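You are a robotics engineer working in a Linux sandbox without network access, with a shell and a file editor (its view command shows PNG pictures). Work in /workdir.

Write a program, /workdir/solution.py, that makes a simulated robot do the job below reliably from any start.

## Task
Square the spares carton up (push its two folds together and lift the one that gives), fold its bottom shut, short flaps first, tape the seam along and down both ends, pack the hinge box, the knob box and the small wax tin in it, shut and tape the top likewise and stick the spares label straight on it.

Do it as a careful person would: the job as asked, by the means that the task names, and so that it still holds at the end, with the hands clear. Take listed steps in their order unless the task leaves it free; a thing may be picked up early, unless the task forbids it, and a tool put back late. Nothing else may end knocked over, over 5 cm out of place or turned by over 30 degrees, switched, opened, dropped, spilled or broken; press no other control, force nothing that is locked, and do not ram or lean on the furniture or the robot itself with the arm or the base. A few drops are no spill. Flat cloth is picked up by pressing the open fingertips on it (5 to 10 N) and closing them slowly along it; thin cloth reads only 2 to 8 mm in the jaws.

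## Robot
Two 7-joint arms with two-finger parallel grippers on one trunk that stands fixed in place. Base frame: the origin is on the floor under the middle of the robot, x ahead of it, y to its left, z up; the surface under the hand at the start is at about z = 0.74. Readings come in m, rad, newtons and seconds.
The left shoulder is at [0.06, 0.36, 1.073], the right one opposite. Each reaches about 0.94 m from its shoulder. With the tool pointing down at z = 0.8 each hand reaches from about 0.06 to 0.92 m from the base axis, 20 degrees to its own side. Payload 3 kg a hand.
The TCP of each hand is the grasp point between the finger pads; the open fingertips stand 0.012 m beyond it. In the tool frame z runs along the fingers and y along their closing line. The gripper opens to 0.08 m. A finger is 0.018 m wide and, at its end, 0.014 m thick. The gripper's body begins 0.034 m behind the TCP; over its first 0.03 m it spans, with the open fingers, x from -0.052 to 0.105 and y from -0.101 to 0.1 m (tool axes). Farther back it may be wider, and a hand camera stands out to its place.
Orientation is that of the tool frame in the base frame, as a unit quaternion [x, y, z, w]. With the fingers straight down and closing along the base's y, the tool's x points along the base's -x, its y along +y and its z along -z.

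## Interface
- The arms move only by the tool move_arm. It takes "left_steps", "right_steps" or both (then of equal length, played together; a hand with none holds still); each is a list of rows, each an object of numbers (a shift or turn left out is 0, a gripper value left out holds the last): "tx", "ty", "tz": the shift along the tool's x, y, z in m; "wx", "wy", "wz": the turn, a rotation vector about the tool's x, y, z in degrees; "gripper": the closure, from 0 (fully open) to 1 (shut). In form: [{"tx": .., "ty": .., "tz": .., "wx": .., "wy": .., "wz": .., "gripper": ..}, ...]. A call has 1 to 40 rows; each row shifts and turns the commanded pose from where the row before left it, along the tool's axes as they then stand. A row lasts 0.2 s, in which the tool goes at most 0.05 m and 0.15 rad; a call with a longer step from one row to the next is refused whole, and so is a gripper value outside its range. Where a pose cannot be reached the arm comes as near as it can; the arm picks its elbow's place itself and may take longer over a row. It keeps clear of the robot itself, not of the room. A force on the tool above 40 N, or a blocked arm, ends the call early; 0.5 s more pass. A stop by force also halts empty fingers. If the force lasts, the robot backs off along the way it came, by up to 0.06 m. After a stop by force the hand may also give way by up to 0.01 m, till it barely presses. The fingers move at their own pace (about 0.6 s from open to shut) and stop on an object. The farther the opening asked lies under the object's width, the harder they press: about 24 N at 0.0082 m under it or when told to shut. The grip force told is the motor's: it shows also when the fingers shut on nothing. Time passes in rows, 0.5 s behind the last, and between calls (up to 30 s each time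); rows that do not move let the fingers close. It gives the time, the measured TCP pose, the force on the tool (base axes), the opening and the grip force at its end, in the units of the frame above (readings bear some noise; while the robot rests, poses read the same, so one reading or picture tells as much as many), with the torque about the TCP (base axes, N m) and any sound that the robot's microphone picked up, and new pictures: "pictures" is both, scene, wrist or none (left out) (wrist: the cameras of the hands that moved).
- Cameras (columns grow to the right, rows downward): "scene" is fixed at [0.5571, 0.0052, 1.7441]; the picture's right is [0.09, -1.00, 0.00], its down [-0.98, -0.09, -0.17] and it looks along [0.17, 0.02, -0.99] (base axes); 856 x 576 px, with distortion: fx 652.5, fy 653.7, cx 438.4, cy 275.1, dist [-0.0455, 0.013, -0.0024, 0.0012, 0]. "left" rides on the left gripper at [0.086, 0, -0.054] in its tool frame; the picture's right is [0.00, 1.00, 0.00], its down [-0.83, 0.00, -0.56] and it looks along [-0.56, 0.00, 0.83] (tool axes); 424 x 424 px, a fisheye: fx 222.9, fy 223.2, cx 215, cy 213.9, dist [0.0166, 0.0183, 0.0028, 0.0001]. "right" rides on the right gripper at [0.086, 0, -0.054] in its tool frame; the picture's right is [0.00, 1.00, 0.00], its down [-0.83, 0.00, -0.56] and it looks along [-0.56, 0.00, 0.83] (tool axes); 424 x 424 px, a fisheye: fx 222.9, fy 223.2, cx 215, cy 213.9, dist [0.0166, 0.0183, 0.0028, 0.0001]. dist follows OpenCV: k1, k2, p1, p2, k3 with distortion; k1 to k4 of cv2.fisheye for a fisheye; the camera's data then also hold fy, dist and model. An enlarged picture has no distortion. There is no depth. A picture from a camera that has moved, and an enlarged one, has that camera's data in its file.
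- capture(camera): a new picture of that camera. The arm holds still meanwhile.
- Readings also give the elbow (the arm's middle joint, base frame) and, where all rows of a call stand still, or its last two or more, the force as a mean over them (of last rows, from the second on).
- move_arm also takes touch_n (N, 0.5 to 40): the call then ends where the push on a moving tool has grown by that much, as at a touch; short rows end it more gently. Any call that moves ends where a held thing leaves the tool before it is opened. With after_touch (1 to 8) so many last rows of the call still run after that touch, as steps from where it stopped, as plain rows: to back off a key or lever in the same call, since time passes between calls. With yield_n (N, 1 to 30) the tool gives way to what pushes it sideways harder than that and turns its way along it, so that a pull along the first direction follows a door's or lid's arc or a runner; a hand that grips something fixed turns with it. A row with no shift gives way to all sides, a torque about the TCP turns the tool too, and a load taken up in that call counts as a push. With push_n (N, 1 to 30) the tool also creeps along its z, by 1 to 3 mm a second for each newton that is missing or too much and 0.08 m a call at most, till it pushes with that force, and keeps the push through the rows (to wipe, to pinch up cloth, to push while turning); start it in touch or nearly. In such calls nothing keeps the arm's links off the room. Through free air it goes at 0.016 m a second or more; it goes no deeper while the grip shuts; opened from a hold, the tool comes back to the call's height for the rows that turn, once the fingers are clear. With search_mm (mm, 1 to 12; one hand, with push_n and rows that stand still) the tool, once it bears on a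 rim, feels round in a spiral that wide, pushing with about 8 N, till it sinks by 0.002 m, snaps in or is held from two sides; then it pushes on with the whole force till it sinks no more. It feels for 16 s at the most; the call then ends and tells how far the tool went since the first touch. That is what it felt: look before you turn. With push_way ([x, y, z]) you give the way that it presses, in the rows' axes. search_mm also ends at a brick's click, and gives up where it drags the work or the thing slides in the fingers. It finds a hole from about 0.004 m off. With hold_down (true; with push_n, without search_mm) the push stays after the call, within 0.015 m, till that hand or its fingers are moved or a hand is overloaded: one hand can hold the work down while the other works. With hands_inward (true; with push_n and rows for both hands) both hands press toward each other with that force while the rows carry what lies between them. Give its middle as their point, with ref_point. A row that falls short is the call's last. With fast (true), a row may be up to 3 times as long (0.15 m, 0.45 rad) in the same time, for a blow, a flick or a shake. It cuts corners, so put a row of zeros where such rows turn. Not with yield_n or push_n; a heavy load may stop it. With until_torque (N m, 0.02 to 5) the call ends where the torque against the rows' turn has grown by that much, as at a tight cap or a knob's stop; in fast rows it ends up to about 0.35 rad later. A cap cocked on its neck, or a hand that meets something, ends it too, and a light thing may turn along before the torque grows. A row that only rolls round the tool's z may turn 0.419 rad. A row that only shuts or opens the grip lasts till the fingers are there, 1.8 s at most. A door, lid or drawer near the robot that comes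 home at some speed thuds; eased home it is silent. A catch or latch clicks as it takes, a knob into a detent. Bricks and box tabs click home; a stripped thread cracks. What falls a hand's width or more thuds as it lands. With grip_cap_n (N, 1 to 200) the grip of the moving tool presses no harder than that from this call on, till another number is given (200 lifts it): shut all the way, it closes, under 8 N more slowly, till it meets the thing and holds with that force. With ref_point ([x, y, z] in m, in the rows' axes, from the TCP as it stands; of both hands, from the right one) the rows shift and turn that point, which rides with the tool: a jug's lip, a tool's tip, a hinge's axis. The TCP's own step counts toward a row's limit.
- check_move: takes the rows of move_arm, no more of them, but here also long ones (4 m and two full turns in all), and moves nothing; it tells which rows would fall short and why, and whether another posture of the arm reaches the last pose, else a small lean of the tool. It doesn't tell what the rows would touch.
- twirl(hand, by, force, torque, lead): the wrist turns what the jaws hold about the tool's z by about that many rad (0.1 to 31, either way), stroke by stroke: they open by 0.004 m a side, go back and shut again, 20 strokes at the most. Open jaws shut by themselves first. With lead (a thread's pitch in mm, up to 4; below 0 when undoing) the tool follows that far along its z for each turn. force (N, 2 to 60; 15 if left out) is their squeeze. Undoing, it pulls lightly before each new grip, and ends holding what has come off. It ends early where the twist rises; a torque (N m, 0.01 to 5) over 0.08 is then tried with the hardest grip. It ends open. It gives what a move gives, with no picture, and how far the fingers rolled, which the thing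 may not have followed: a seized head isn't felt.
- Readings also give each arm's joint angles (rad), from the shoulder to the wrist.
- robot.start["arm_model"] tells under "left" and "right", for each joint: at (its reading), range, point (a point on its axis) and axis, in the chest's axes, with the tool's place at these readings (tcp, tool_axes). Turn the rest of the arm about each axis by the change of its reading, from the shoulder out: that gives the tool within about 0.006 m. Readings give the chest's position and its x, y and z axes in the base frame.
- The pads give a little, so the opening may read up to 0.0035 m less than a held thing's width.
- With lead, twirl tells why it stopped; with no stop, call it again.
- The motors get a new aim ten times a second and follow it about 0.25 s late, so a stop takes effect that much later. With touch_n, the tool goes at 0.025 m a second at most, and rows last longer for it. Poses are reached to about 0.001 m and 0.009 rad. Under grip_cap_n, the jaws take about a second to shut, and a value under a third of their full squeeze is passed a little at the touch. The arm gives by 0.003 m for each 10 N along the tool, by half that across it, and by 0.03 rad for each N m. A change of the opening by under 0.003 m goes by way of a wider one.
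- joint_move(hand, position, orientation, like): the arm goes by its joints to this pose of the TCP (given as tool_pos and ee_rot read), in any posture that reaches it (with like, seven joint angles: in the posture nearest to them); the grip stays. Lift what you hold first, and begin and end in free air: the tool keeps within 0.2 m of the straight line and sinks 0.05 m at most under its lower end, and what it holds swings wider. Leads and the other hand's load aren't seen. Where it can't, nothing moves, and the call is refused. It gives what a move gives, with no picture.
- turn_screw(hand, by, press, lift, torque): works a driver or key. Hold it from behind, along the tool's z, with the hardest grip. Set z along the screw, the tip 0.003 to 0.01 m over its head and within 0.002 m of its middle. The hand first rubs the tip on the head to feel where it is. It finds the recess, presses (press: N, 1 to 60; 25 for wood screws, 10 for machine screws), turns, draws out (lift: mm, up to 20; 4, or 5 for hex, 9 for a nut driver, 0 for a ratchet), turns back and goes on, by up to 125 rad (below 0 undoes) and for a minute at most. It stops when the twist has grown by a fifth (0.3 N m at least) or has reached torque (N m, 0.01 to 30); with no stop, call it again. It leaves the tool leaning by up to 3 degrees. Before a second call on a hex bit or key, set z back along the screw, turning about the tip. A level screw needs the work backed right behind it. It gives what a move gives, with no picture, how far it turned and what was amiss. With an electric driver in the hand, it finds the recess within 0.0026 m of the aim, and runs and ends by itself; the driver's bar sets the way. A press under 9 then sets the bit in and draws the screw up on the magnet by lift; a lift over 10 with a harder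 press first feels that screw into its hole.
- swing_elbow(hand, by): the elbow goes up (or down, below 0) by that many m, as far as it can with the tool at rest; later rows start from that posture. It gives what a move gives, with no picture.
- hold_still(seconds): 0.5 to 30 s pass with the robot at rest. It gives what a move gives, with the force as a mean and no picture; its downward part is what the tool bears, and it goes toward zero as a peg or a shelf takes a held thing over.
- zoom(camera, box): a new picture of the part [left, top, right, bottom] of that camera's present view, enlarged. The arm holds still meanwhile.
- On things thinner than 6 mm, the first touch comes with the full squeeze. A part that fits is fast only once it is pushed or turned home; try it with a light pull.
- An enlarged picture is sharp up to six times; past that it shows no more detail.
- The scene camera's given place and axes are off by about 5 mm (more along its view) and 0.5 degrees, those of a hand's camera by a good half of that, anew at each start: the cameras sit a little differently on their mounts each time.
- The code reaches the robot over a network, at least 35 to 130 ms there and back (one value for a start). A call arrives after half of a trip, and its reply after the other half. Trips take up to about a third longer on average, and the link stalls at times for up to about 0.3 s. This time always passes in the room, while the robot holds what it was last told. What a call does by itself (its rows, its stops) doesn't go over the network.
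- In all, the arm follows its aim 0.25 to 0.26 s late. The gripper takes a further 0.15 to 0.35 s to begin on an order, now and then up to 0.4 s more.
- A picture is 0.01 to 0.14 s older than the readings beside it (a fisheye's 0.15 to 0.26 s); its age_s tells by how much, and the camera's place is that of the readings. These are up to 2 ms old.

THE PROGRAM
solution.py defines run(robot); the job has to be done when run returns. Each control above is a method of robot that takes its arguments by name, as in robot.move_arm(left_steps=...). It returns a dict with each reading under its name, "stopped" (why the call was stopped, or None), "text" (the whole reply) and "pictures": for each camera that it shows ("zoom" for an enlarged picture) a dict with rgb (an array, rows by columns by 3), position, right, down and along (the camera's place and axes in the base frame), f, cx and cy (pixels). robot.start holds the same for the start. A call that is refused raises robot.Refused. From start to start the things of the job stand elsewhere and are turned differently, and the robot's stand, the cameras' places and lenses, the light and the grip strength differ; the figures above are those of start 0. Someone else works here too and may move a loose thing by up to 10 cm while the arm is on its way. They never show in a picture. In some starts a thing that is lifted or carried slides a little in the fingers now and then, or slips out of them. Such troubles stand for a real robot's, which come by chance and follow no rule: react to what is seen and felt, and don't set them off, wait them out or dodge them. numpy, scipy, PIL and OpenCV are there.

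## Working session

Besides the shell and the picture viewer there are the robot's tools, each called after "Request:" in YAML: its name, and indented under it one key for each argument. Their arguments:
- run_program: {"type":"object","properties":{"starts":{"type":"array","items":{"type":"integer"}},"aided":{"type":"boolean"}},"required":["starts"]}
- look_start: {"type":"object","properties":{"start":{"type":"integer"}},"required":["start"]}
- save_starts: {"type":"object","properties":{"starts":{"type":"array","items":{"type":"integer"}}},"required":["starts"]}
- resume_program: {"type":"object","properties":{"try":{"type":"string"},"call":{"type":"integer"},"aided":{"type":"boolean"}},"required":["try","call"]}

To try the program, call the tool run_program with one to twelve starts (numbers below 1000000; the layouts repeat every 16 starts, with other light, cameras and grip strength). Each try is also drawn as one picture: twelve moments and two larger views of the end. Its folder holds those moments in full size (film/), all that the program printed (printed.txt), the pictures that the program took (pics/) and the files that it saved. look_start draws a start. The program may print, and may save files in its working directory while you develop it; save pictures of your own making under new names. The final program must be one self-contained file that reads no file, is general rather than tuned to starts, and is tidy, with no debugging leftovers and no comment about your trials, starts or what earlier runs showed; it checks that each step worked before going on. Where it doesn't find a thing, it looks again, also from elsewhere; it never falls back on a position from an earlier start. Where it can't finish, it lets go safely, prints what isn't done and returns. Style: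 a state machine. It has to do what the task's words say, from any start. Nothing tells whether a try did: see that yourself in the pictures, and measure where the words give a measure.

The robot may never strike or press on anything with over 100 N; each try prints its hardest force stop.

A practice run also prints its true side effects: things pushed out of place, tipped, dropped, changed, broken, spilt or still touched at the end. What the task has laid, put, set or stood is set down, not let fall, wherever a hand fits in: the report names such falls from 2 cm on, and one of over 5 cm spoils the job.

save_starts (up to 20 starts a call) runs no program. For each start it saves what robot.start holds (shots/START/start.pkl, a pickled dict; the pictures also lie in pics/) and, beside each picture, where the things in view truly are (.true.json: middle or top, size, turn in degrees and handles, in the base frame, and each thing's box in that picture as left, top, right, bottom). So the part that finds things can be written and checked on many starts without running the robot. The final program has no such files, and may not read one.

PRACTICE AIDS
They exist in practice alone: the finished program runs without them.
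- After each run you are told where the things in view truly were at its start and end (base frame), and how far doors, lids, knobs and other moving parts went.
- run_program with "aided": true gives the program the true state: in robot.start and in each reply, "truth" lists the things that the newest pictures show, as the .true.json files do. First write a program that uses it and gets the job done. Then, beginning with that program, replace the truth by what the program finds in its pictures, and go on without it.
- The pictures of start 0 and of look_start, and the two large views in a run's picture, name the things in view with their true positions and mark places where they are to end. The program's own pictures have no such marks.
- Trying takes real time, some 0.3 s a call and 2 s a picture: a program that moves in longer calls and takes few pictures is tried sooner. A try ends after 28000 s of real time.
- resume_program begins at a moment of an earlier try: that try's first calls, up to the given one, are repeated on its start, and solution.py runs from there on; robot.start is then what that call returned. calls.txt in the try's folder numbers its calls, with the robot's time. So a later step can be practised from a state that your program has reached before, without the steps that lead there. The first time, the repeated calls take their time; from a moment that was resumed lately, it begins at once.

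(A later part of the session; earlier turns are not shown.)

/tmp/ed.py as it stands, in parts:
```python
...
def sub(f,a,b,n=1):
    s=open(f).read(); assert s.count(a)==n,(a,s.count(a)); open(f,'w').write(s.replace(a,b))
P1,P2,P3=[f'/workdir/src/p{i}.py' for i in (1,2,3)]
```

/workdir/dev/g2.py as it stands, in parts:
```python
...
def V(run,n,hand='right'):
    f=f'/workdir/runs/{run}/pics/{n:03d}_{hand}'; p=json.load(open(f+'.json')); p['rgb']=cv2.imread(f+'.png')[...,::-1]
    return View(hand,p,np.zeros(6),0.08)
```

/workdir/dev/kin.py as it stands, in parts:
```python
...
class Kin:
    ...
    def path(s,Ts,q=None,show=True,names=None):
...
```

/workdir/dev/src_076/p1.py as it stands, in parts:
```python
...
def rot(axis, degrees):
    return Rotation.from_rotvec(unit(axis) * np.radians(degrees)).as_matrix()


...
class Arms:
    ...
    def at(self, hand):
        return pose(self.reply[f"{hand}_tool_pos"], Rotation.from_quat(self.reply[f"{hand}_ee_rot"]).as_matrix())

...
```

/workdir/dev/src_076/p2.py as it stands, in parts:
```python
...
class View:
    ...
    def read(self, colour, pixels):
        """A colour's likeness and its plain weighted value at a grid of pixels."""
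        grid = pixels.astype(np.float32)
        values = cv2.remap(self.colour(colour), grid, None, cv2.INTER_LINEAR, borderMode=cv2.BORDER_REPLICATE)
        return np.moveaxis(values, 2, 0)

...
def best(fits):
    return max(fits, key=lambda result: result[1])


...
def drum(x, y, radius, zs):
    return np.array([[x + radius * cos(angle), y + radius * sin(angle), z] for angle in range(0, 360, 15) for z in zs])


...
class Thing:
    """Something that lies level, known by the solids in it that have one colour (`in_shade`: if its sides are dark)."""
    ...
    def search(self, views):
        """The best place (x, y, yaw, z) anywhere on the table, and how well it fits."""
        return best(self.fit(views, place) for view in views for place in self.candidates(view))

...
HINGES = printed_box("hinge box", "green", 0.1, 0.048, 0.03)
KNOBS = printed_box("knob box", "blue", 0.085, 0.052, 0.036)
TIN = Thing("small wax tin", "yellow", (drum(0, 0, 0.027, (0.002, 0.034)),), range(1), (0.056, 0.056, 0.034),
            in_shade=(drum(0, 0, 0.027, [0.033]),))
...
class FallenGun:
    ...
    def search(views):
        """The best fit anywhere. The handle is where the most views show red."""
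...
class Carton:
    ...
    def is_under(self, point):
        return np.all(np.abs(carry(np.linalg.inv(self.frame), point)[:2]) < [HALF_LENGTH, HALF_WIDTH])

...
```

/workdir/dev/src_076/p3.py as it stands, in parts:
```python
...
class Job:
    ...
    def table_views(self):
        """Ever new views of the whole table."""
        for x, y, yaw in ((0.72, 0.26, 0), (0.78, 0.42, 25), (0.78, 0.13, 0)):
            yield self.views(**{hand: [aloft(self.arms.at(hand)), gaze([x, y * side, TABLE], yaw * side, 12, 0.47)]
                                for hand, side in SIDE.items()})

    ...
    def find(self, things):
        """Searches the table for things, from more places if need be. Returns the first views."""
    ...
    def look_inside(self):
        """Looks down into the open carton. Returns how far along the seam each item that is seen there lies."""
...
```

```bash
cd /workdir; grep -n "def take_stock" -A62 src/p3.py; grep -n "def pack\b" -B2 -A60 src/p3.py; grep -n "def find\b" -A32 src/p3.py; grep -n "packed" src/p3.py; cat dev/ins.py; grep -n "held thing\|left the tool" runs/076_start348/calls.txt | cut -c1-200
```

```text
1151:    def take_stock(self):
1152-        """After a setback: finds the loose things again, sees how far the carton has got and goes on from there."""
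1153-        if self.station_y is None:
1154-            return self.survey
1155-        try:
1156-            views = self.find([GUN])
1157-        except Setback:
1158-            if self.gun_home is None:
1159-                raise
1160-            return self.find_fallen_gun
1161-        if self.gun_home is not None:
1162-            return self.return_gun
1163-        if self.carton:
1164-            self.inspect()
1165-        elif not self.sees_tube():
1166-            self.find([FLAT, *ITEMS])
1167-            return self.clear_space
1168-        carton = self.carton
1169-        if carton.posture == "lying":
1170-            return self.stand_up
1171-        self.tick_off("square the carton up")
1172-        if self.is_done("tape the top"):
1173-            if not self.label_taken or self.sees_label_in_feeder(views):
1174-                return self.fetch_label
1175-            return self.stick_label if self.arms.width("right") < 0.002 else self.press_label
1176-        if self.is_done(f"tape the {self.face}"):
1177-            return self.turn_over
1178-        if self.face == "top" and not self.is_done("pack the carton"):
1179-            return self.find_unpacked if carton.back < -15 else self.spread_back_flap
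1180-        if carton.front > 34:
1181-            return self.hold_shut if carton.back > 34 else self.fold_back_flap
1182-        if carton.front > 12:
1183-            return self.fold_front_flap
1184-        return self.turn_lengthwise if min(carton.ends) > 40 else self.turn_crosswise
1185-
1186-    def find_unpacked(self):
1187-        """Sees which items are in the carton and where on the table the others are."""
1188-        self.look_inside()
1189-        self.find(self.unpacked)
1190-        return self.make_room
1191-
1192-
1193-def run(robot):
1194-    Job(robot).run()
1015-        return self.spread_back_flap
1016-
1017:    def pack(self):
1018-        """Puts the next item in: the hinge box toward the near end, the knob box in the middle and the tin on that."""
1019-        item, carton, arms = self.unpacked[0], self.carton, self.arms
1020-        x, roll, lowest = (0, 24, 0.049) if item is HINGES else (0.003, 0, 0.039)
1021-        if self.grasp_for("left", item, self.places[item] + [0.004, 0, 0, 0], 10) is None:
1022-            self.park(item, "left")
1023-            return self.pack
1024-        self.stand_by("right")
1025-        self.pick_up("left", item, lambda place: self.grasp_for("left", item, place, 10), item.size[1])
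1026-        over = [in_carton(carton, x, height, roll) for height in (0.26, 0.2)]
1027-        arms.move(left=[aloft(arms.at("left"), TABLE + 0.26), *over], step=0.03)
1028-        arms.feel("left", in_carton(carton, x, lowest, roll), 4)
1029-        if arms.at("left")[2, 3] > TABLE + 0.092:
1030-            raise Setback(f"the {item.name} does not go in")
1031-        self.release("left")
1032-        self.unpacked.remove(item)
1033-        self.leave_carton()
1034-        return self.make_room
1035-
1036-    def leave_carton(self):
1037-        """Draws the hand out. A carton that comes up with it is levered off by a finger on what lies inside."""
1038-        arms, deep = self.arms, self.arms.at("left")
1039-        arms.move(left=raised(deep, 0.025), step=0.02)
1040-        if arms.force("left")[2] < -1.5:
1041-            arms.move(left=[deep, in_carton(self.carton, 0, 0.046, 0)], step=0.008, turn=0.06)
1042-        arms.move(left=in_carton(self.carton, 0, 0.21, 0), step=0.02)
1043-
1044-    def make_room(self):
1045-        """Pushes the hinge box to the carton's near end, so that the middle is free for what is still to come."""
1046-        for _ in range(4):
1047-            seen = self.look_inside()
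1048-            if self.unpacked[:1] != [KNOBS] or seen.get(HINGES, 0) < -0.07:
1049-                break
1050-            self.shove()
1051-        self.inspect()
1052-        if self.unpacked:
1053-            return self.pack
1054-        self.tick_off("pack the carton")
1055-        return self.turn_crosswise
1056-
1057-    def shove(self):
1058-        """Lowers the shut fingers into the middle of the carton and opens them, which pushes a box to the near end.
1059-
1060-        Where they come down on the box itself, they drag it that way by its lid, which makes room for the next try.
1061-        """
1062-        arms = self.arms
1063-
1064-        def swung(share, height):
1065-            return in_carton(self.carton, -0.005 * share, height, 5 * share)
1066-
1067-        arms.move(left=swung(-1, 0.07), step=0.02, width=0)
1068-        if arms.feel("left", swung(-1, 0.04), 3):
1069-            arms.push("left", -Z, 5)
1070-            arms.move(left=swung(1, arms.aim["left"][2, 3] - TABLE), step=0.004, turn=0.04)
1071-        else:
1072-            arms.move(left=swung(0, 0.039), step=0.008)
1073-            arms.grip("left", OPEN)
1074-            arms.grip("left", 0.05)
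1075-        self.leave_carton()
1076-
1077-    def sees_label_in_feeder(self, views):
218:    def find(self, things):
219-        """Searches the table for things, from more places if need be. Returns the first views."""
220-        first = None
221-        for views, least in zip(self.table_views(), (0.57, 0.55, 0.45)):
222-            first = first or views
223-            things = [thing for thing in things if not self.locate(thing, views, least)]
224-            if not things:
225-                return first
226-        raise Setback(f"the {things[0].name} is not to be seen")
227-
228-    def close_in(self, hand, thing, look_from, width):
229-        """Looks at a thing from close by till it is seen to lie where the hand is aimed."""
230-        for _ in range(4):
231-            expected = self.places[thing]
232-            spot = look_from(expected)
233-            way = [aloft(spot, min(self.arms.at(hand)[2, 3], TRAVEL_Z)), spot]
234-            if not self.locate(thing, self.views(**{hand: way}, width=width), 0.38):
235-                break
236-            if np.linalg.norm(self.places[thing][:2] - expected[:2]) < 0.012:
237-                return self.places[thing]
238-        raise Setback(f"the {thing.name} is not where it was")
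239-
240-    def inspect(self):
241-        """Looks at the opened carton with both cameras and sees whether it is as in prospect or still as it was."""
242-        guesses = [guess for guess in (self.prospect, self.carton) if guess]
243-        middle = [guesses[0].x, guesses[0].y, TABLE + 0.7 * guesses[0].long_hinge]
244-        for swing in (60, 35):
245-            views = self.views(**{hand: [aloft(self.arms.at(hand)), gaze(middle, -swing * side, 27, 0.42)]
246-                                  for hand, side in SIDE.items()})
247-            for hand in SIDE:
248-                self.arms.lift_elbow(hand)
249-            carton, score = best(guess.fit(views) for guess in guesses)
250-            for guess, x, y in product(guesses, (0, -0.06, 0.06), (0, -0.06, 0.06)):
109:    Setbacks: take_stock, find_unpacked, find_fallen_gun, turn_gun_over, tip_gun_flat, drag_gun_out, return_gun
128:        self.unpacked = list(ITEMS)
136:        print(f"Not done: {', '.join(self.undone)}." if self.undone else "The carton is packed, shut and labelled.")
184:        if thing in self.unpacked and self.carton and self.carton.is_under(self.arms.at(hand)[:3, 3]):
185:            self.unpacked.remove(thing)
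272:        self.unpacked = [item for item in self.unpacked if item not in seen]
282:        others = [other for other in self.unpacked if other is not item]
339:        others = [(other, self.places[other]) for other in (*self.unpacked, FLAT) if other is not item]
421:        """Brings the things to be packed to the left of the work and within easy reach, the nearest first."""
625:        return self.pack if self.unpacked and self.face == "top" else self.fold_front_flap
1019:        item, carton, arms = self.unpacked[0], self.carton, self.arms
1032:        self.unpacked.remove(item)
1048:            if self.unpacked[:1] != [KNOBS] or seen.get(HINGES, 0) < -0.07:
1052:        if self.unpacked:
1179:            return self.find_unpacked if carton.back < -15 else self.spread_back_flap
1186:    def find_unpacked(self):
1189:        self.find(self.unpacked)
# ins.py RUN: last look inside and last look at the finished carton, for each start
import sys,glob,os,cv2,numpy as np
ims=[]
for d in sorted(glob.glob(f'/workdir/runs/{sys.argv[1]}_*')):
    fs=sorted(glob.glob(d+'/pics/*_left.png')); one=[f for f in fs if not os.path.exists(f.replace('left','right'))]
    a=cv2.imread(one[-1])[40:300,62:362]; b=cv2.resize(cv2.imread(fs[-1].replace('left','right'))[35:191,125:305],(300,260),interpolation=cv2.INTER_CUBIC)
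    im=np.hstack([a,b]); cv2.putText(im,d[-3:],(4,18),0,.6,(0,255,255),2); ims.append(im)
ims+=[0*ims[0]]*(-len(ims)%3)
cv2.imwrite('/workdir/pics/m.png',np.vstack([np.hstack(ims[i:i+3]) for i in range(0,len(ims),3)]))
```

View /workdir/runs/076_start348/film.png

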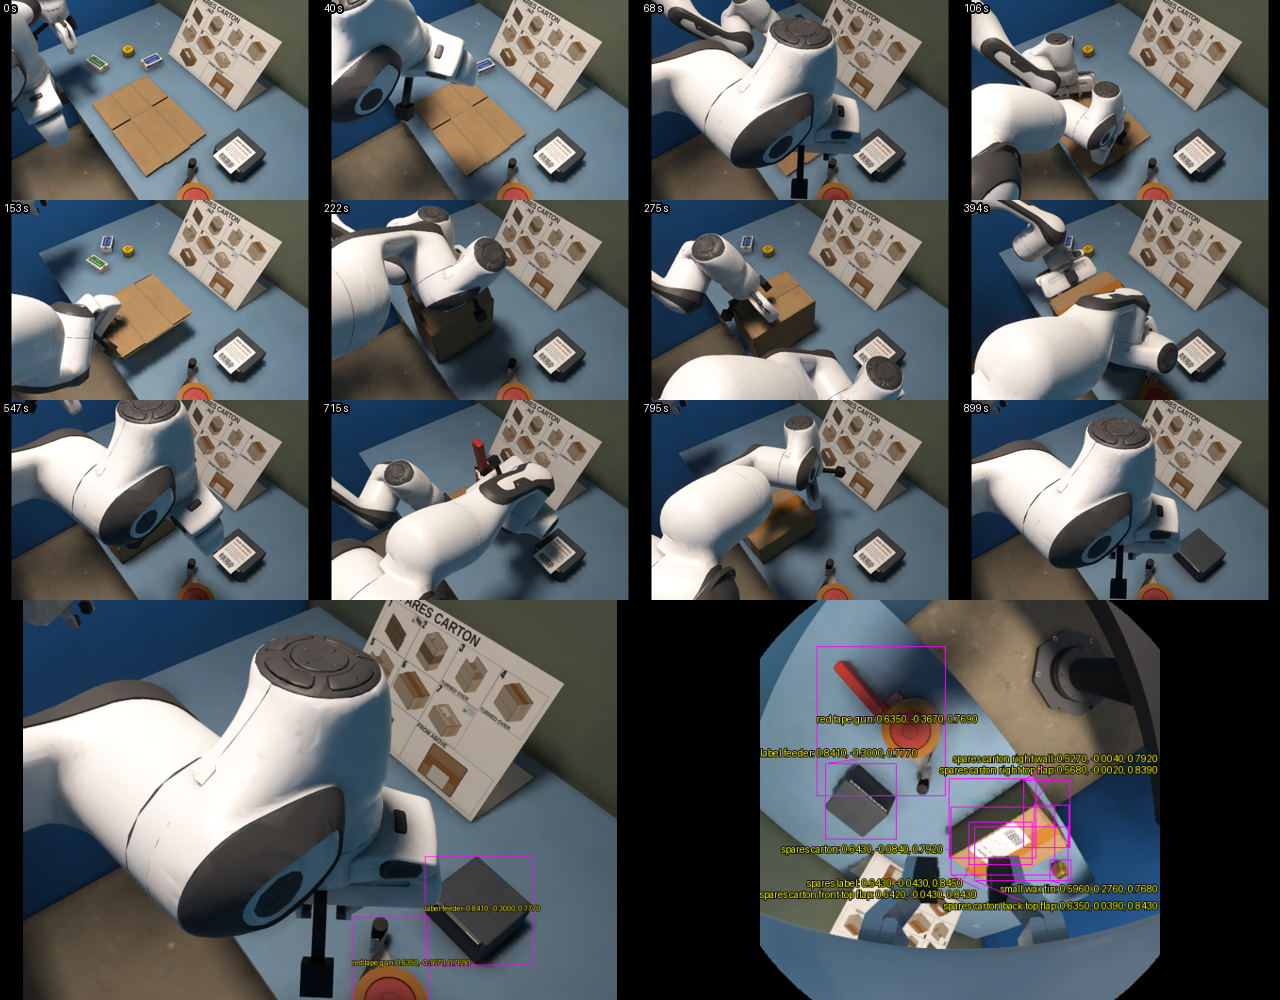

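```bash
cd /workdir; sed -n 164,244p src/p2.py; cat dev/g2.py; timeout 60 python3 dev/ins.py 076
```

```text
@dataclass(frozen=True, eq=False)
class Thing:
    """Something that lies level, known by the solids in it that have one colour (`in_shade`: if its sides are dark)."""
    name: str
    colour: str
    solids: tuple
    yaws: range
    size: tuple = ()
    in_shade: tuple = ()

    def model(self, place, shaded=False):
        frame = standing(*place)
        return [carry(frame, solid) for solid in (self.in_shade if shaded else self.solids)]

    def gap(self, place, points):
        """How far points lie from the thing's footprint, seen from above."""
        local = (np.asarray(points)[..., :2] - place[:2]) @ rot(Z, place[2])[:2, :2]
        return np.linalg.norm(np.maximum(np.abs(local) - np.array(self.size[:2]) / 2, 0), axis=-1)

    def rim(self, place, length=0.0, width=0.0):
        """Points round the footprint, made longer and wider by so much."""
        spots = block((-0.5, 0, 0.5), (-0.5, 0, 0.5), [0]) * np.add(self.size, (length, width, 0))
        return carry(standing(*place), spots)

    def fit(self, views, place):
        """The place near this one that best fits the views, and how well it fits."""
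        models = [partial(self.model, shaded=shaded) for shaded in {False, bool(self.in_shade)}]
        return best(fit(views, self.colour, model, place, [0.02, 0.02, 10, 0.0001], (8, 5, 3, 3)) for model in models)

    def search(self, views):
        """The best place (x, y, yaw, z) anywhere on the table, and how well it fits."""
        return best(self.fit(views, place) for view in views for place in self.candidates(view))

    def candidates(self, view):
        """The places where a stencil of the thing best fits the view, spread out as a map of the table."""
        corners = np.concatenate(self.solids)
        radius = np.linalg.norm(corners[:, :2], axis=1).max()
        cell = max(0.003, radius / 35)
        xs, ys = np.meshgrid(np.arange(0.36, 1.15, cell), np.arange(-0.8, 0.8, cell))
        pixels = view.pixels(np.stack([xs, ys, np.full_like(xs, TABLE + corners[:, 2].max())], -1))
        chart = np.where(view.shows(pixels), view.read(self.colour, pixels)[0], np.float32(0.3))
        half = int(radius / cell) + 4
        responses = []
        for yaw in self.yaws:
            stencil = np.zeros((2 * half + 1,) * 2, np.float32)
            for solid in self.solids:
                cells = np.rint((solid @ rot(Z, yaw).T)[:, :2] / cell + half).astype(np.int32)
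                cv2.fillConvexPoly(stencil, cv2.convexHull(cells), 1)
            border = cv2.dilate(stencil, np.ones((5, 5))) - stencil
            responses.append(cv2.filter2D(chart, -1, stencil / stencil.sum() - border / border.sum()))
        response, turned = np.where(xs > 0.5, np.max(responses, 0), -1), np.argmax(responses, 0)
        for _ in range(2):
            top = np.unravel_index(np.argmax(response), response.shape)
            yield np.array([xs[top], ys[top], self.yaws[turned[top]], TABLE])
            response[np.hypot(xs - xs[top], ys - ys[top]) < radius] = -1


def printed_box(name, colour, length, width, height):
    """A small box, known by the coloured patch on its lid."""
    patch = block((-0.4 * length, 0.4 * length), (-0.35 * width, 0.35 * width), [height])
    return Thing(name, colour, (patch,), range(0, 180, 15), (length, width, height))


HINGES = printed_box("hinge box", "green", 0.1, 0.048, 0.03)
KNOBS = printed_box("knob box", "blue", 0.085, 0.052, 0.036)
TIN = Thing("small wax tin", "yellow", (drum(0, 0, 0.027, (0.002, 0.034)),), range(1), (0.056, 0.056, 0.034),
            in_shade=(drum(0, 0, 0.027, [0.033]),))
ITEMS = (HINGES, KNOBS, TIN)
GUN = Thing("tape gun", "red", (block((-0.1535, -0.03), (-0.026, -0.006), (0.018, 0.04)),
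                                drum(0.037, 0.009, 0.037, [0.052])), range(0, 360, 10))
GUN_ROLL = np.array([0.037, 0.009, 0.029])
ROLL_RADIUS = 0.054
GUN_PARTS = (block((-0.152, -0.04), (-0.026, -0.006), (0.014, 0.044)),
             drum(*GUN_ROLL[:2], ROLL_RADIUS, (0.006, 0.054)), drum(0.141, -0.05, 0.012, (0.006, 0.054)))
FEEDER_HEIGHT = 0.075
LABEL = Thing("spares label", "white", (block((-0.038, 0.038), (-0.057, 0.057), [FEEDER_HEIGHT]),), range(-170, 0, 10))
FLAT = Thing("flat carton", "card", (block((-0.1285, 0.1285), (0.03, 0.191), (0.004, 0.009)),
                                     block((-0.1315, 0.1315), (-0.191, 0.03), (0.008, 0.0125))),
             range(-60, 61, 6), (0.262, 0.38, 0.0125))


import json,sys,numpy as np,cv2
exec(open('/workdir/src/p1.py').read()+open('/workdir/src/p2.py').read()+open('/workdir/src/p3.py').read())
np.set_printoptions(precision=3,suppress=True,linewidth=200)
def V(run,n,hand='right'):
    f=f'/workdir/runs/{run}/pics/{n:03d}_{hand}'; p=json.load(open(f+'.json')); p['rgb']=cv2.imread(f+'.png')[...,::-1]
    return View(hand,p,np.zeros(6),0.08)
```

```bash
cd /workdir; sed -n '138,217p;258,335p' src/p3.py; cat > /tmp/s.py <<'EOF'
import pickle,numpy as np,re
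L=open('/workdir/runs/076_start348/calls.txt').read().splitlines()
for l in L:
    m=re.search(r'(\d+(\.\d+)?) ?s',l)
print('\n'.join(l[:110] for l in L[236:272]))
EOF
python3 /tmp/s.py; ls runs/076_start348/pics | grep png | tr '\n' ' ' | sed 's/.png//g;s/_left/L/g;s/_right/R/g'
```

```text
    def step(self, state):
        """Runs a state and returns the next one. A setback leads to take_stock, unless it keeps coming back."""
        stage = state.__name__, len(self.undone)
        self.visits[stage] += 1
        try:
            return state() if self.visits[stage] <= self.MOST_VISITS else None
        except Exception as setback:  # Whatever went wrong, the hands have to let go safely.
            print(f"{state.__name__}: {setback}")
            self.setbacks[stage] += 1
            self.let_go()
            return self.take_stock if self.setbacks[stage] < self.MOST_TRIES else None

    def tick_off(self, step):
        if step in self.undone:
            self.undone.remove(step)

    def is_done(self, step):
        return step not in self.undone

    @property
    def face(self):
        """Which face of the carton is uppermost."""
        return "top" if self.carton.posture == "upright" else "bottom"

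    def let_go(self):
        """Takes both hands up out of the work and sets down what they hold; a hand that steadies the carton is last."""
        for hand in ("right", "left"):
            try:
                thing, _ = self.held.get(hand, (None, None))
                if thing and self.arms.width(hand) < 0.015:
                    self.note_loss(hand, thing)
                elif thing is GUN:
                    self.put_gun_back()
                elif not thing and 0.001 < self.arms.width(hand) < 0.01:
                    self.arms.grip(hand, 0.03)
                self.arms.move(**{hand: self.arms.drawn_in(hand, aloft(self.arms.at(hand)))}, step=0.02)
                if hand in self.held:
                    self.set_down(hand, self.places[thing])
            except (Setback, self.arms.robot.Refused) as setback:
                print(f"while letting go: {setback}")

    def note_loss(self, hand, thing):
        """A gun that has slipped out has to go back to its place; an item that fell into the carton stays there."""
        self.forget(hand)
        if thing is GUN and self.gun_home is None:
            self.gun_home = self.places[GUN]
        if thing in self.unpacked and self.carton and self.carton.is_under(self.arms.at(hand)[:3, 3]):
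            self.unpacked.remove(thing)

    def both(self, pairs, **options):
        """Moves the two hands together through (left, right) pairs of poses."""
        left, right = zip(*pairs)
        return self.arms.move(left, right, **options)

    # Looking.

    def views(self, width=None, **ways):
        """Takes hands to places and a picture from each."""
        self.arms.move(**ways, width=width)
        self.arms.rest(*ways, pictures="wrist")
        pictures = self.arms.reply["pictures"]
        return [View(hand, pictures[hand], self.mounts[hand], self.arms.width(hand)) for hand in ways]

    def table_views(self):
        """Ever new views of the whole table."""
        for x, y, yaw in ((0.72, 0.26, 0), (0.78, 0.42, 25), (0.78, 0.13, 0)):
            yield self.views(**{hand: [aloft(self.arms.at(hand)), gaze([x, y * side, TABLE], yaw * side, 12, 0.47)]
                                for hand, side in SIDE.items()})

    def locate(self, thing, views, least=0.45):
        """Looks for a thing in some views, first where it was, and notes its place. Returns whether it was seen."""
        place, score = thing.fit(views, self.places[thing]) if thing in self.places else (None, 0)
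        if score < 0.65:
            place, score = best([thing.search(views), (place, score)])
        if thing in ITEMS and not self.carton and FLAT in self.places and FLAT.gap(self.places[FLAT], place) == 0:
            place, score = thing.fit(views, [*place[:3], TABLE + FLAT.size[2]])
        if score > least:
            self.places[thing] = place
        return score > least

            if score > 0.5:
                self.carton, self.prospect = carton, None
                return views
        raise Setback("the carton is not as it should be")

    def look_inside(self):
        """Looks down into the open carton. Returns how far along the seam each item that is seen there lies."""
        frame, seen = self.carton.frame, {}
        views = self.views(left=in_carton(self.carton, 0, 0.21, 0))
        for item in ITEMS:
            place, score = best(item.fit(views, [*spot[:2], self.carton.yaw + 90, spot[2]])
                                for spot in carry(frame, block(np.linspace(-0.084, 0.084, 13), [-0.025], [2 * BOARD])))
            if score > 0.6 and self.carton.is_under([*place[:2], 0]):
                seen[item] = carry(np.linalg.inv(frame), [*place[:2], 0])[0]
        self.unpacked = [item for item in self.unpacked if item not in seen]
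        return seen

    # Handling loose things.

    def grasp_for(self, hand, item, place, most_lean=35):
        """The most upright grasp of an item that the arm reaches, or None."""
        centre = carry(standing(*place), [0, 0, item.size[2] - 0.004])
        away = heading(centre - self.arms.shoulder(hand))
        yaws = away + np.arange(0, 360, 30) if item is TIN else place[2] + np.array([0, 180])
        others = [other for other in self.unpacked if other is not item]
        for lean in range(0, most_lean + 1, 5):
            options = []
            for yaw in yaws:
                pitch, roll = lean * np.clip(2 * cos(away - yaw), -1, 1), min(lean, 12) * sin(away - yaw)
                grasp = pose(centre + 0.0001 * lean * Z, rot(Z, yaw) @ rot(Y, -pitch) @ rot(X, roll) @ down(0))
                if pitch <= 20 and self.arms.reaches(hand, grasp, 0.005):
                    fingers = carry(grasp, [[0, -0.045, 0], [0, 0.045, 0]])
                    room = min([0.025] + [other.gap(self.places[other], fingers).min() for other in others])
                    options.append((room - 0.00002 * abs(wrap(yaw - away + 60 * SIDE[hand])), grasp))
            if options:
                return max(options, key=lambda option: option[0])[1]
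        return None

    def pick_up(self, hand, thing, grasp_at, width):
        """Grasps a thing that is `width` wide and lifts it a little; `grasp_at` gives the grasp for its place."""
        def grasp_or_stop(place):
            if (grasp := grasp_at(place)) is None:
                raise Setback(f"the {thing.name} is out of reach")
            return grasp

        place = self.close_in(hand, thing, lambda place: backed(grasp_or_stop(place), 0.12), OPEN)
        grasp = grasp_or_stop(place)
        self.arms.move(**{hand: backed(grasp, 0.05)}, step=0.025, width=width + 0.022)
        if self.arms.move(**{hand: grasp}, step=0.01, touch_n=8):
            raise Setback(f"the fingers came down on something by the {thing.name}")
        if abs(self.arms.grip(hand, 0) - width) > 0.005:
            self.arms.grip(hand, OPEN)
            raise Setback(f"the fingers missed the {thing.name}")
        self.held[hand] = thing, np.linalg.inv(standing(*place)) @ self.arms.at(hand)
        self.arms.load[hand] = GUN_WEIGHT if thing is GUN else 1.3
        self.arms.move(**{hand: raised(grasp, 0.06)}, step=0.012)
        if self.arms.width(hand) < width - 0.006:
            raise Setback(f"the {thing.name} slipped out")

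    def forget(self, hand):
        self.held.pop(hand, None)
        self.arms.load[hand] = 0.0

    def release(self, hand):
        """Opens the fingers just enough to leave what they hold."""
        self.forget(hand)
        self.arms.grip(hand, self.arms.width(hand) + 0.016)

    def set_down(self, hand, place):
        """Lowers what the hand holds till it stands at a place, and leaves it there."""
        thing, grasp = self.held[hand]
        target = standing(*place) @ grasp
        self.arms.move(**{hand: [aloft(target, self.arms.at(hand)[2, 3]), raised(target, 0.025)]}, step=0.03, turn=0.1)
        self.arms.feel(hand, raised(target, -0.006), 1.5 + self.arms.load[hand] * 0.6)
        self.release(hand)
        self.places[thing] = place
        self.arms.move(**{hand: backed(self.arms.at(hand), 0.09)}, step=0.025)

237 540.6 s move_arm
238 541.4 s move_arm
239 543.2 s move_arm
240 546.5 s move_arm
241 547.5 s move_arm
242 550.0 s move_arm
243 551.0 s move_arm
244 552.3 s joint_move
245 554.7 s move_arm
246 555.7 s move_arm
247 559.9 s move_arm
248 560.9 s move_arm
249 564.2 s move_arm
250 565.2 s move_arm
251 568.6 s move_arm
252 569.5 s move_arm
253 571.8 s move_arm
254 576.2 s move_arm
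255 577.9 s move_arm
256 579.7 s move_arm
257 583.9 s move_arm
258 585.2 s move_arm
259 588.2 s move_arm
260 589.1 s move_arm
261 590.4 s joint_move
262 593.8 s move_arm
263 598.4 s move_arm
264 601.1 s move_arm
265 604.7 s move_arm
266 605.6 s move_arm
267 607.8 s move_arm
268 608.9 s joint_move
269 611.0 s move_arm
270 612.8 s move_arm
271 614.1 s move_arm
272 619.0 s move_arm
000L 000R 000_scene 002L 002R 005L 005R 008L 008R 012L 020L 020R 022L 022R 025L 025R 030L 030R 035L 043L 048L 062L 062R 071L 071R 089L 089R 100L 100R 108L 108R 119L 119R 126L 126R 136L 136R 147L 147R 158R 168R 196L 196R 202R 204R 219L 219R 224L 224R 228L 240L 251L 253L 253R 256L 268L 271L 271R 275L 284L 284R 287L 287R 290L 292L 292R 294L 296L 296R 305L 305R 311L 311R 321L 321R 332L 332R 341L 341R 352R 360R 387L 387R 394R 396R 401R 410R 443L 443R 
```

View /workdir/pics/m.png

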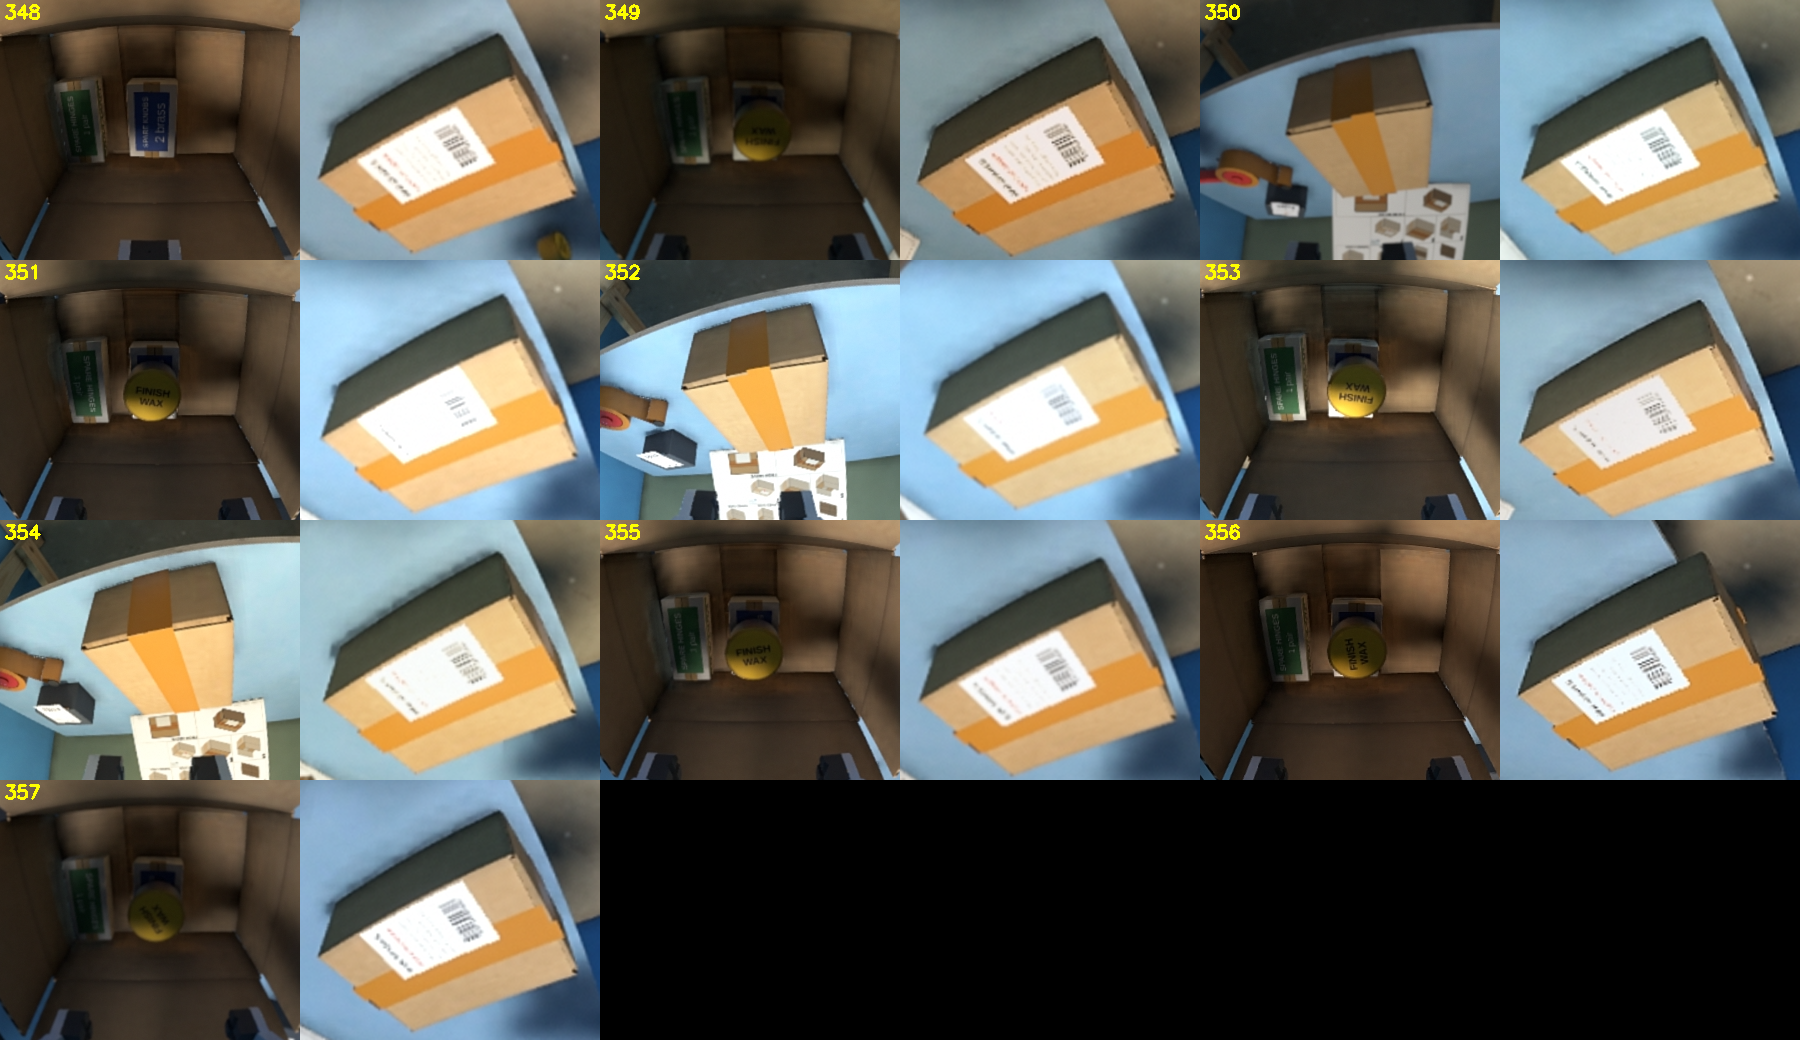

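```bash
cd /workdir; cat > /tmp/e2.py <<'EOF'
exec(open('/tmp/ed.py').read())
sub(P2, '''ITEMS = (HINGES, KNOBS, TIN)
''', '''TIN_ON_RIM = Thing(TIN.name, "yellow", (drum(0, 0.028, 0.027, (-0.016, 0.016)) @ rot(X, 90).T,), range(0, 180, 15),
                   (0.056, 0.034, 0.056))
TINS = (TIN, TIN_ON_RIM)
ITEMS = (HINGES, KNOBS, TIN)
''')
sub(P3, '''        """A gun that has slipped out has to go back to its place; an item that fell into the carton stays there."""
''', '''        """A gun that has slipped out has to go back to its place; an item has to be traced."""
''')
sub(P3, '''        if thing in self.unpacked and self.carton and self.carton.is_under(self.arms.at(hand)[:3, 3]):
            self.unpacked.remove(thing)
''', '''        if thing in self.unpacked and self.carton:
            self.lost_at[thing] = self.arms.at(hand)[:3, 3]
''')
sub(P3, '''        self.unpacked = list(ITEMS)
''', '''        self.unpacked = list(ITEMS)
        self.lost_at = {}
''')
sub(P3, '''TABLE + 0.092:''', '''TABLE + max(0.092, 0.046 + item.size[2]):''')
sub(P3, '''        self.look_inside()
        self.find(self.unpacked)
        return self.make_room
''', '''        self.look_inside()
        for item in self.lost_at.keys() & self.unpacked:
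            self.trace(item)
        self.lost_at.clear()
        self.find(self.unpacked)
        return self.make_room

    def trace(self, item):
        """Sees how an item that slipped lies on the table. One lost over the carton and not seen outside is in it."""
        for views in self.table_views():
            sightings = [(*shape.search(views), shape) for shape in (TINS if item in TINS else [item])]
            place, score, shape = best(sightings)
            if score > 0.5 and not self.carton.is_under([*place[:2], 0]):
                self.unpacked[self.unpacked.index(item)], self.places[shape] = shape, place
                return
        if self.carton.is_under(self.lost_at[item]):
            self.unpacked.remove(item)
''')
EOF
python3 /tmp/e2.py; awk 'length>120' src/*.py; sed -n 112,136p src/p3.py; cat > /tmp/t.py <<'EOF'
exec(open('/workdir/dev/g2.py').read())
for run,ns in (('076_start348',(287,292,2,5)),('076_start349',(2,)),('076_start357',(2,)),('076_start354',(2,)),('076_start351',(2,))):
    for n in ns:
        vs=[V(run,n,h) for h in ('left','right')]
        print(run,n,[t.search(vs) for t in TINS])
im=[cv2.resize(cv2.imread(f'/workdir/runs/076_start348/pics/{n}_left.png'),None,fx=1.8,fy=1.8) for n in (287,292)]
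cv2.imwrite('/workdir/pics/m2.png',np.hstack(im))
EOF
python3 /tmp/t.py; cat dev/b.py | head -40; ls dev
```

```text
    MOST_TRIES = 7
    MOST_VISITS = 25

    def __init__(self, robot):
        self.arms = Arms(robot)
        self.visits, self.setbacks = Counter(), Counter()
        self.mounts = {hand: np.zeros(6) for hand in SIDE}
        self.places = {}
        self.held = {}
        self.carton = None
        self.prospect = None
        self.gun_grasp = GUN_GRASP
        self.gun_home = None
        self.fallen_gun = None
        self.label_taken = False
        self.station_y = None
        self.unpacked = list(ITEMS)
        self.lost_at = {}
        self.undone = ["square the carton up", "fold the bottom shut", "tape the bottom", "pack the carton",
                       "fold the top shut", "tape the top", "stick the label on"]

    def run(self):
        state = self.survey
        while state:
            state = self.step(state)
076_start348 287 [(array([ 0.543, -0.079,  0.172,  0.74 ]), np.float64(0.018518518518518517)), (array([ 0.551, -0.003, 90.505,  0.74 ]), np.float64(0.016666666666666666))]
076_start348 292 [(array([ 0.597,  0.276, -0.026,  0.74 ]), np.float64(0.6363636363636364)), (array([  0.597,   0.277, 112.514,   0.74 ]), np.float64(0.8181818181818182))]
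076_start348 2 [(array([ 0.849,  0.374, -0.102,  0.74 ]), np.float64(0.8888888888888888)), (array([  0.84 ,   0.37 , 120.679,   0.74 ]), np.float64(0.6111111111111112))]
076_start348 5 [(array([ 0.848,  0.378, -0.316,  0.74 ]), np.float64(1.0)), (array([  0.844,   0.371, 149.942,   0.74 ]), np.float64(0.7407407407407407))]
076_start349 2 [(array([0.602, 0.355, 0.317, 0.74 ]), np.float64(1.0)), (array([ 0.605,  0.351, 28.482,  0.74 ]), np.float64(0.3870967741935484))]
076_start357 2 [(array([ 0.91 ,  0.372, -0.134,  0.74 ]), np.float64(1.0)), (array([  0.903,   0.364, 149.244,   0.74 ]), np.float64(0.6428571428571429))]
076_start354 2 [(array([0.907, 0.14 , 0.267, 0.74 ]), np.float64(0.9555555555555556)), (array([ 0.899,  0.145, 59.09 ,  0.74 ]), np.float64(0.5681818181818182))]
076_start351 2 [(array([0.871, 0.045, 0.297, 0.74 ]), np.float64(0.9722222222222222)), (array([ 0.863,  0.048, 74.482,  0.74 ]), np.float64(0.4791666666666667))]
# b.py [final | RUN:CALL[:state] ...] [stop=STATE,..] [peek=STATE,..] [extra=file] : build solution.py
import sys,glob,subprocess,ast,re
a=[x for x in sys.argv[1:] if '=' not in x]; o=dict(x.split('=') for x in sys.argv[1:] if '=' in x)
s=''.join(open(f'/workdir/src/p{i}.py').read()+('\n' if i<3 else '') for i in (1,2,3))
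if a[:1]!=['final']:
    h=open('/workdir/dev/harness.py').read(); R=[]
    for spec in a:
        run,call,*st=spec.split(':')
        rows=[ast.literal_eval(l) for l in open(f'/workdir/runs/{run}/states.txt')]
        r=list([r for r in rows if r[0]==int(call)][-1])
        if st: r[1]=st[0]
        t=float(re.search(rf'after call {call} t(\d+)',open(f'/workdir/runs/{run}/log.txt').read())[1])
        R.append((t,tuple(r))); print('resume',run,r[:2],t)
    h=h.replace('_RESUMES = []','_RESUMES = '+repr(R))
    for k in ('stop','peek','quit'):
        if k in o: h=h.replace(f'_{k.upper()} = ()',f'_{k.upper()} = {o[k].split(",")!r}')
    if 'extra' in o: h+=open('/workdir/dev/'+o['extra']).read()
    s+=h
open('/workdir/solution.py','w').write(s); subprocess.run(['python3','/workdir/dev/chk.py'])
b.py
c1.py
chk.py
col.py
dry.py
e1.py
e10.py
e11.py
e12.py
e13.py
e14.py
e2.py
e3.py
e4.py
e5.py
e6.py
e7.py
e8.py
e9.py
el.py
em.py
fe.py
fw.py
g1.py
g2.py
harness.py
hs.py
ins.py
jt.py
k1.py
k2.py
k3.py
k4.py
k5.py
k6.py
k9.py
kin.py
lay.py
lb.py
lg.py
lh.py
lib.py
m1.py
mk.sh
mo.py
mont.py
mt.py
pk.py
pl.py
pn.py
pp.sh
rect.py
sc.py
sf.py
sl.py
solution_061.py
solution_063.py
solution_070.py
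solution_076.py
src_061
src_063
src_070
src_076
src_ctx10
src_ctx11a
src_ctx13a
src_ctx14a
src_ctx7
src_ctx8
src_ctx9
st1.py
st2.py
st3.py
st4.py
st5.py
st6.py
st7.py
sv.py
to.py
tp.py
tv.py
v1.py
v10.py
v11.py
v12.py
v13.py
v14.py
v15.py
v16.py
v17.py
v18.py
v19.py
v2.py
v20.py
v3.py
v4.py
v5.py
v6.py
v7.py
v8.py
v9.py
x1.py
x10.py
x11.py
x12.py
x13.py
x14.py
x15.py
x2.py
x3.py
x4.py
x5.py
x6.py
x7.py
x8.py
x9.py
```

View /workdir/pics/m2.png

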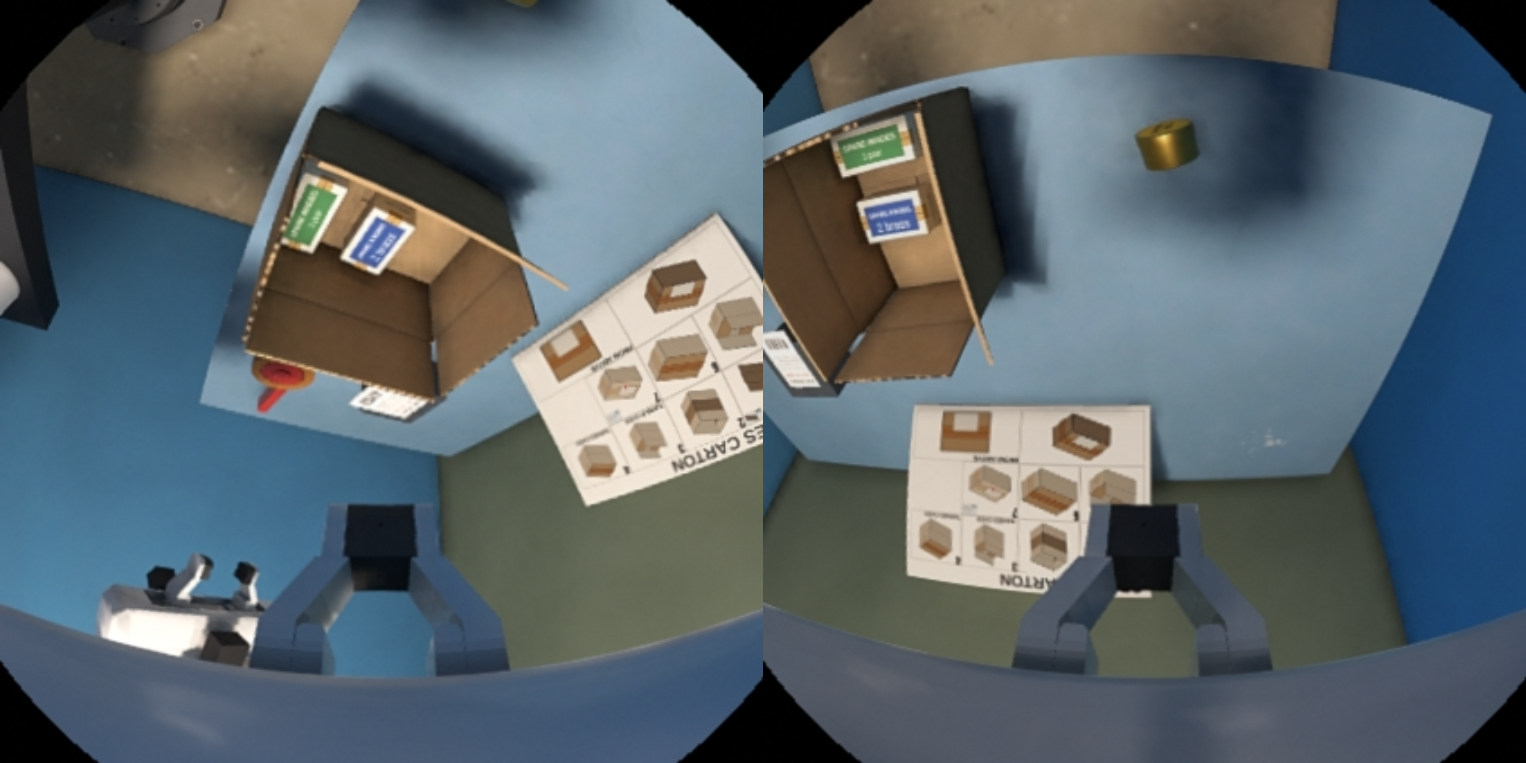

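```bash
cd /workdir; python3 dev/b.py final; for d in runs/076_*; do echo $d $(stat -c %y $d/pics/000_scene.png | cut -c12-19) $(stat -c %y $d/film.png | cut -c12-19); done; grep -n "def check_ends" -A32 src/p3.py; cat > /tmp/v.py <<'EOF'
import glob,os,cv2,numpy as np
ims=[]
def add(f,t):
    im=cv2.resize(cv2.imread(f)[20:320,62:362],(300,300)); cv2.putText(im,t+' '+os.path.basename(f)[:5],(4,18),0,.6,(0,255,255),2); ims.append(im)
for s in (350,352,354):
    fs=sorted(glob.glob(f'/workdir/runs/076_start{s}/pics/*_left.png')); one=[f for f in fs if not os.path.exists(f.replace('left','right'))]
    add(one[-3],str(s))
for s in range(349,358):
    fs=sorted(glob.glob(f'/workdir/runs/076_start{s}/pics/*t.png')); one=[f for f in fs if len(glob.glob(f[:f.rfind('_')]+'_*.png'))==1]
    for f in one[-4:-2]: add(f,str(s))
ims+=[0*ims[0]]*(-len(ims)%6)
cv2.imwrite('/workdir/pics/m.png',np.vstack([np.hstack(ims[i:i+6]) for i in range(0,len(ims),6)]))
EOF
python3 /tmp/v.py
```

```text
runs/076_start348 00:00:00 00:00:00
runs/076_start349 00:00:00 00:00:00
runs/076_start350 00:00:00 00:00:00
runs/076_start351 00:00:00 00:00:00
runs/076_start352 00:00:00 00:00:00
runs/076_start353 00:00:00 00:00:00
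runs/076_start354 00:00:00 00:00:00
runs/076_start355 00:00:00 00:00:00
runs/076_start356 00:00:00 00:00:00
runs/076_start357 00:00:00 00:00:00
975:    def check_ends(self):
976-        """Looks whether the tape reaches down both end walls."""
977-        carton, top = self.carton, TABLE + self.carton.top
978-        hand = "right" if carton.y < 0.01 else "left"
979-        side = SIDE[hand]
980-        spots = {1: pose([carton.x + 0.13, carton.y + 0.04 * side, top + 0.07], rot(Y, -10) @ down(-150 * side)),
981-                 -1: gaze([carton.x - HALF_LENGTH, carton.y, top - 0.03], -15 * side, 30, 0.25)}
982-        self.stand_by(*SIDE)
983-        for end, spot in spots.items():
984-            way = [aloft(self.arms.at(hand), top + 0.14), aloft(spot, top + 0.14), spot]
985-            if carton.taped_down(self.views(**{hand: way})[0], end) < 0.7:
986-                raise Setback("the tape does not reach down both ends")
987-        self.stand_by(hand)
988-        self.tick_off(f"tape the {self.face}")
989-        return self.fetch_label if self.face == "top" else self.turn_over
990-
991-    def turn_over(self):
992-        """Squeezes the carton between both hands, lifts it and rolls it over onto its taped bottom."""
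993-        carton, middle = self.carton, 0.075
994-        grip = carton.top - middle + 0.002
995-
996-        def hands(*args):
997-            return on_long_walls(carton, *args)
998-
999-        for hand in SIDE:
1000-            self.arms.lift_elbow(hand, inward=0.1)
1001-        self.both([[carton.frame @ pose([0, 0.17 * side, 0.3], down(-90 * side)) for side in (1, -1)],
1002-                   hands(0.22, -180, -38, 0.04), hands(grip, -180, -38, 0.02)], width=OPEN)
1003-        self.both([hands(grip, -180, -38, -0.005)], step=0.005)
1004-        self.both([hands(grip + 0.03, -180, -38, -0.005)], step=0.01)
1005-        self.both([hands(0.2, -180, 0, -0.0045)], step=0.02, turn=0.08)
1006-        self.both([hands(0.2, roll, 0, -0.0045) for roll in (-135, -90, -45, 0)], turn=0.12)
1007-        self.both([hands(middle + 0.03, 0, 24, -0.0045)], step=0.02, turn=0.08)
```

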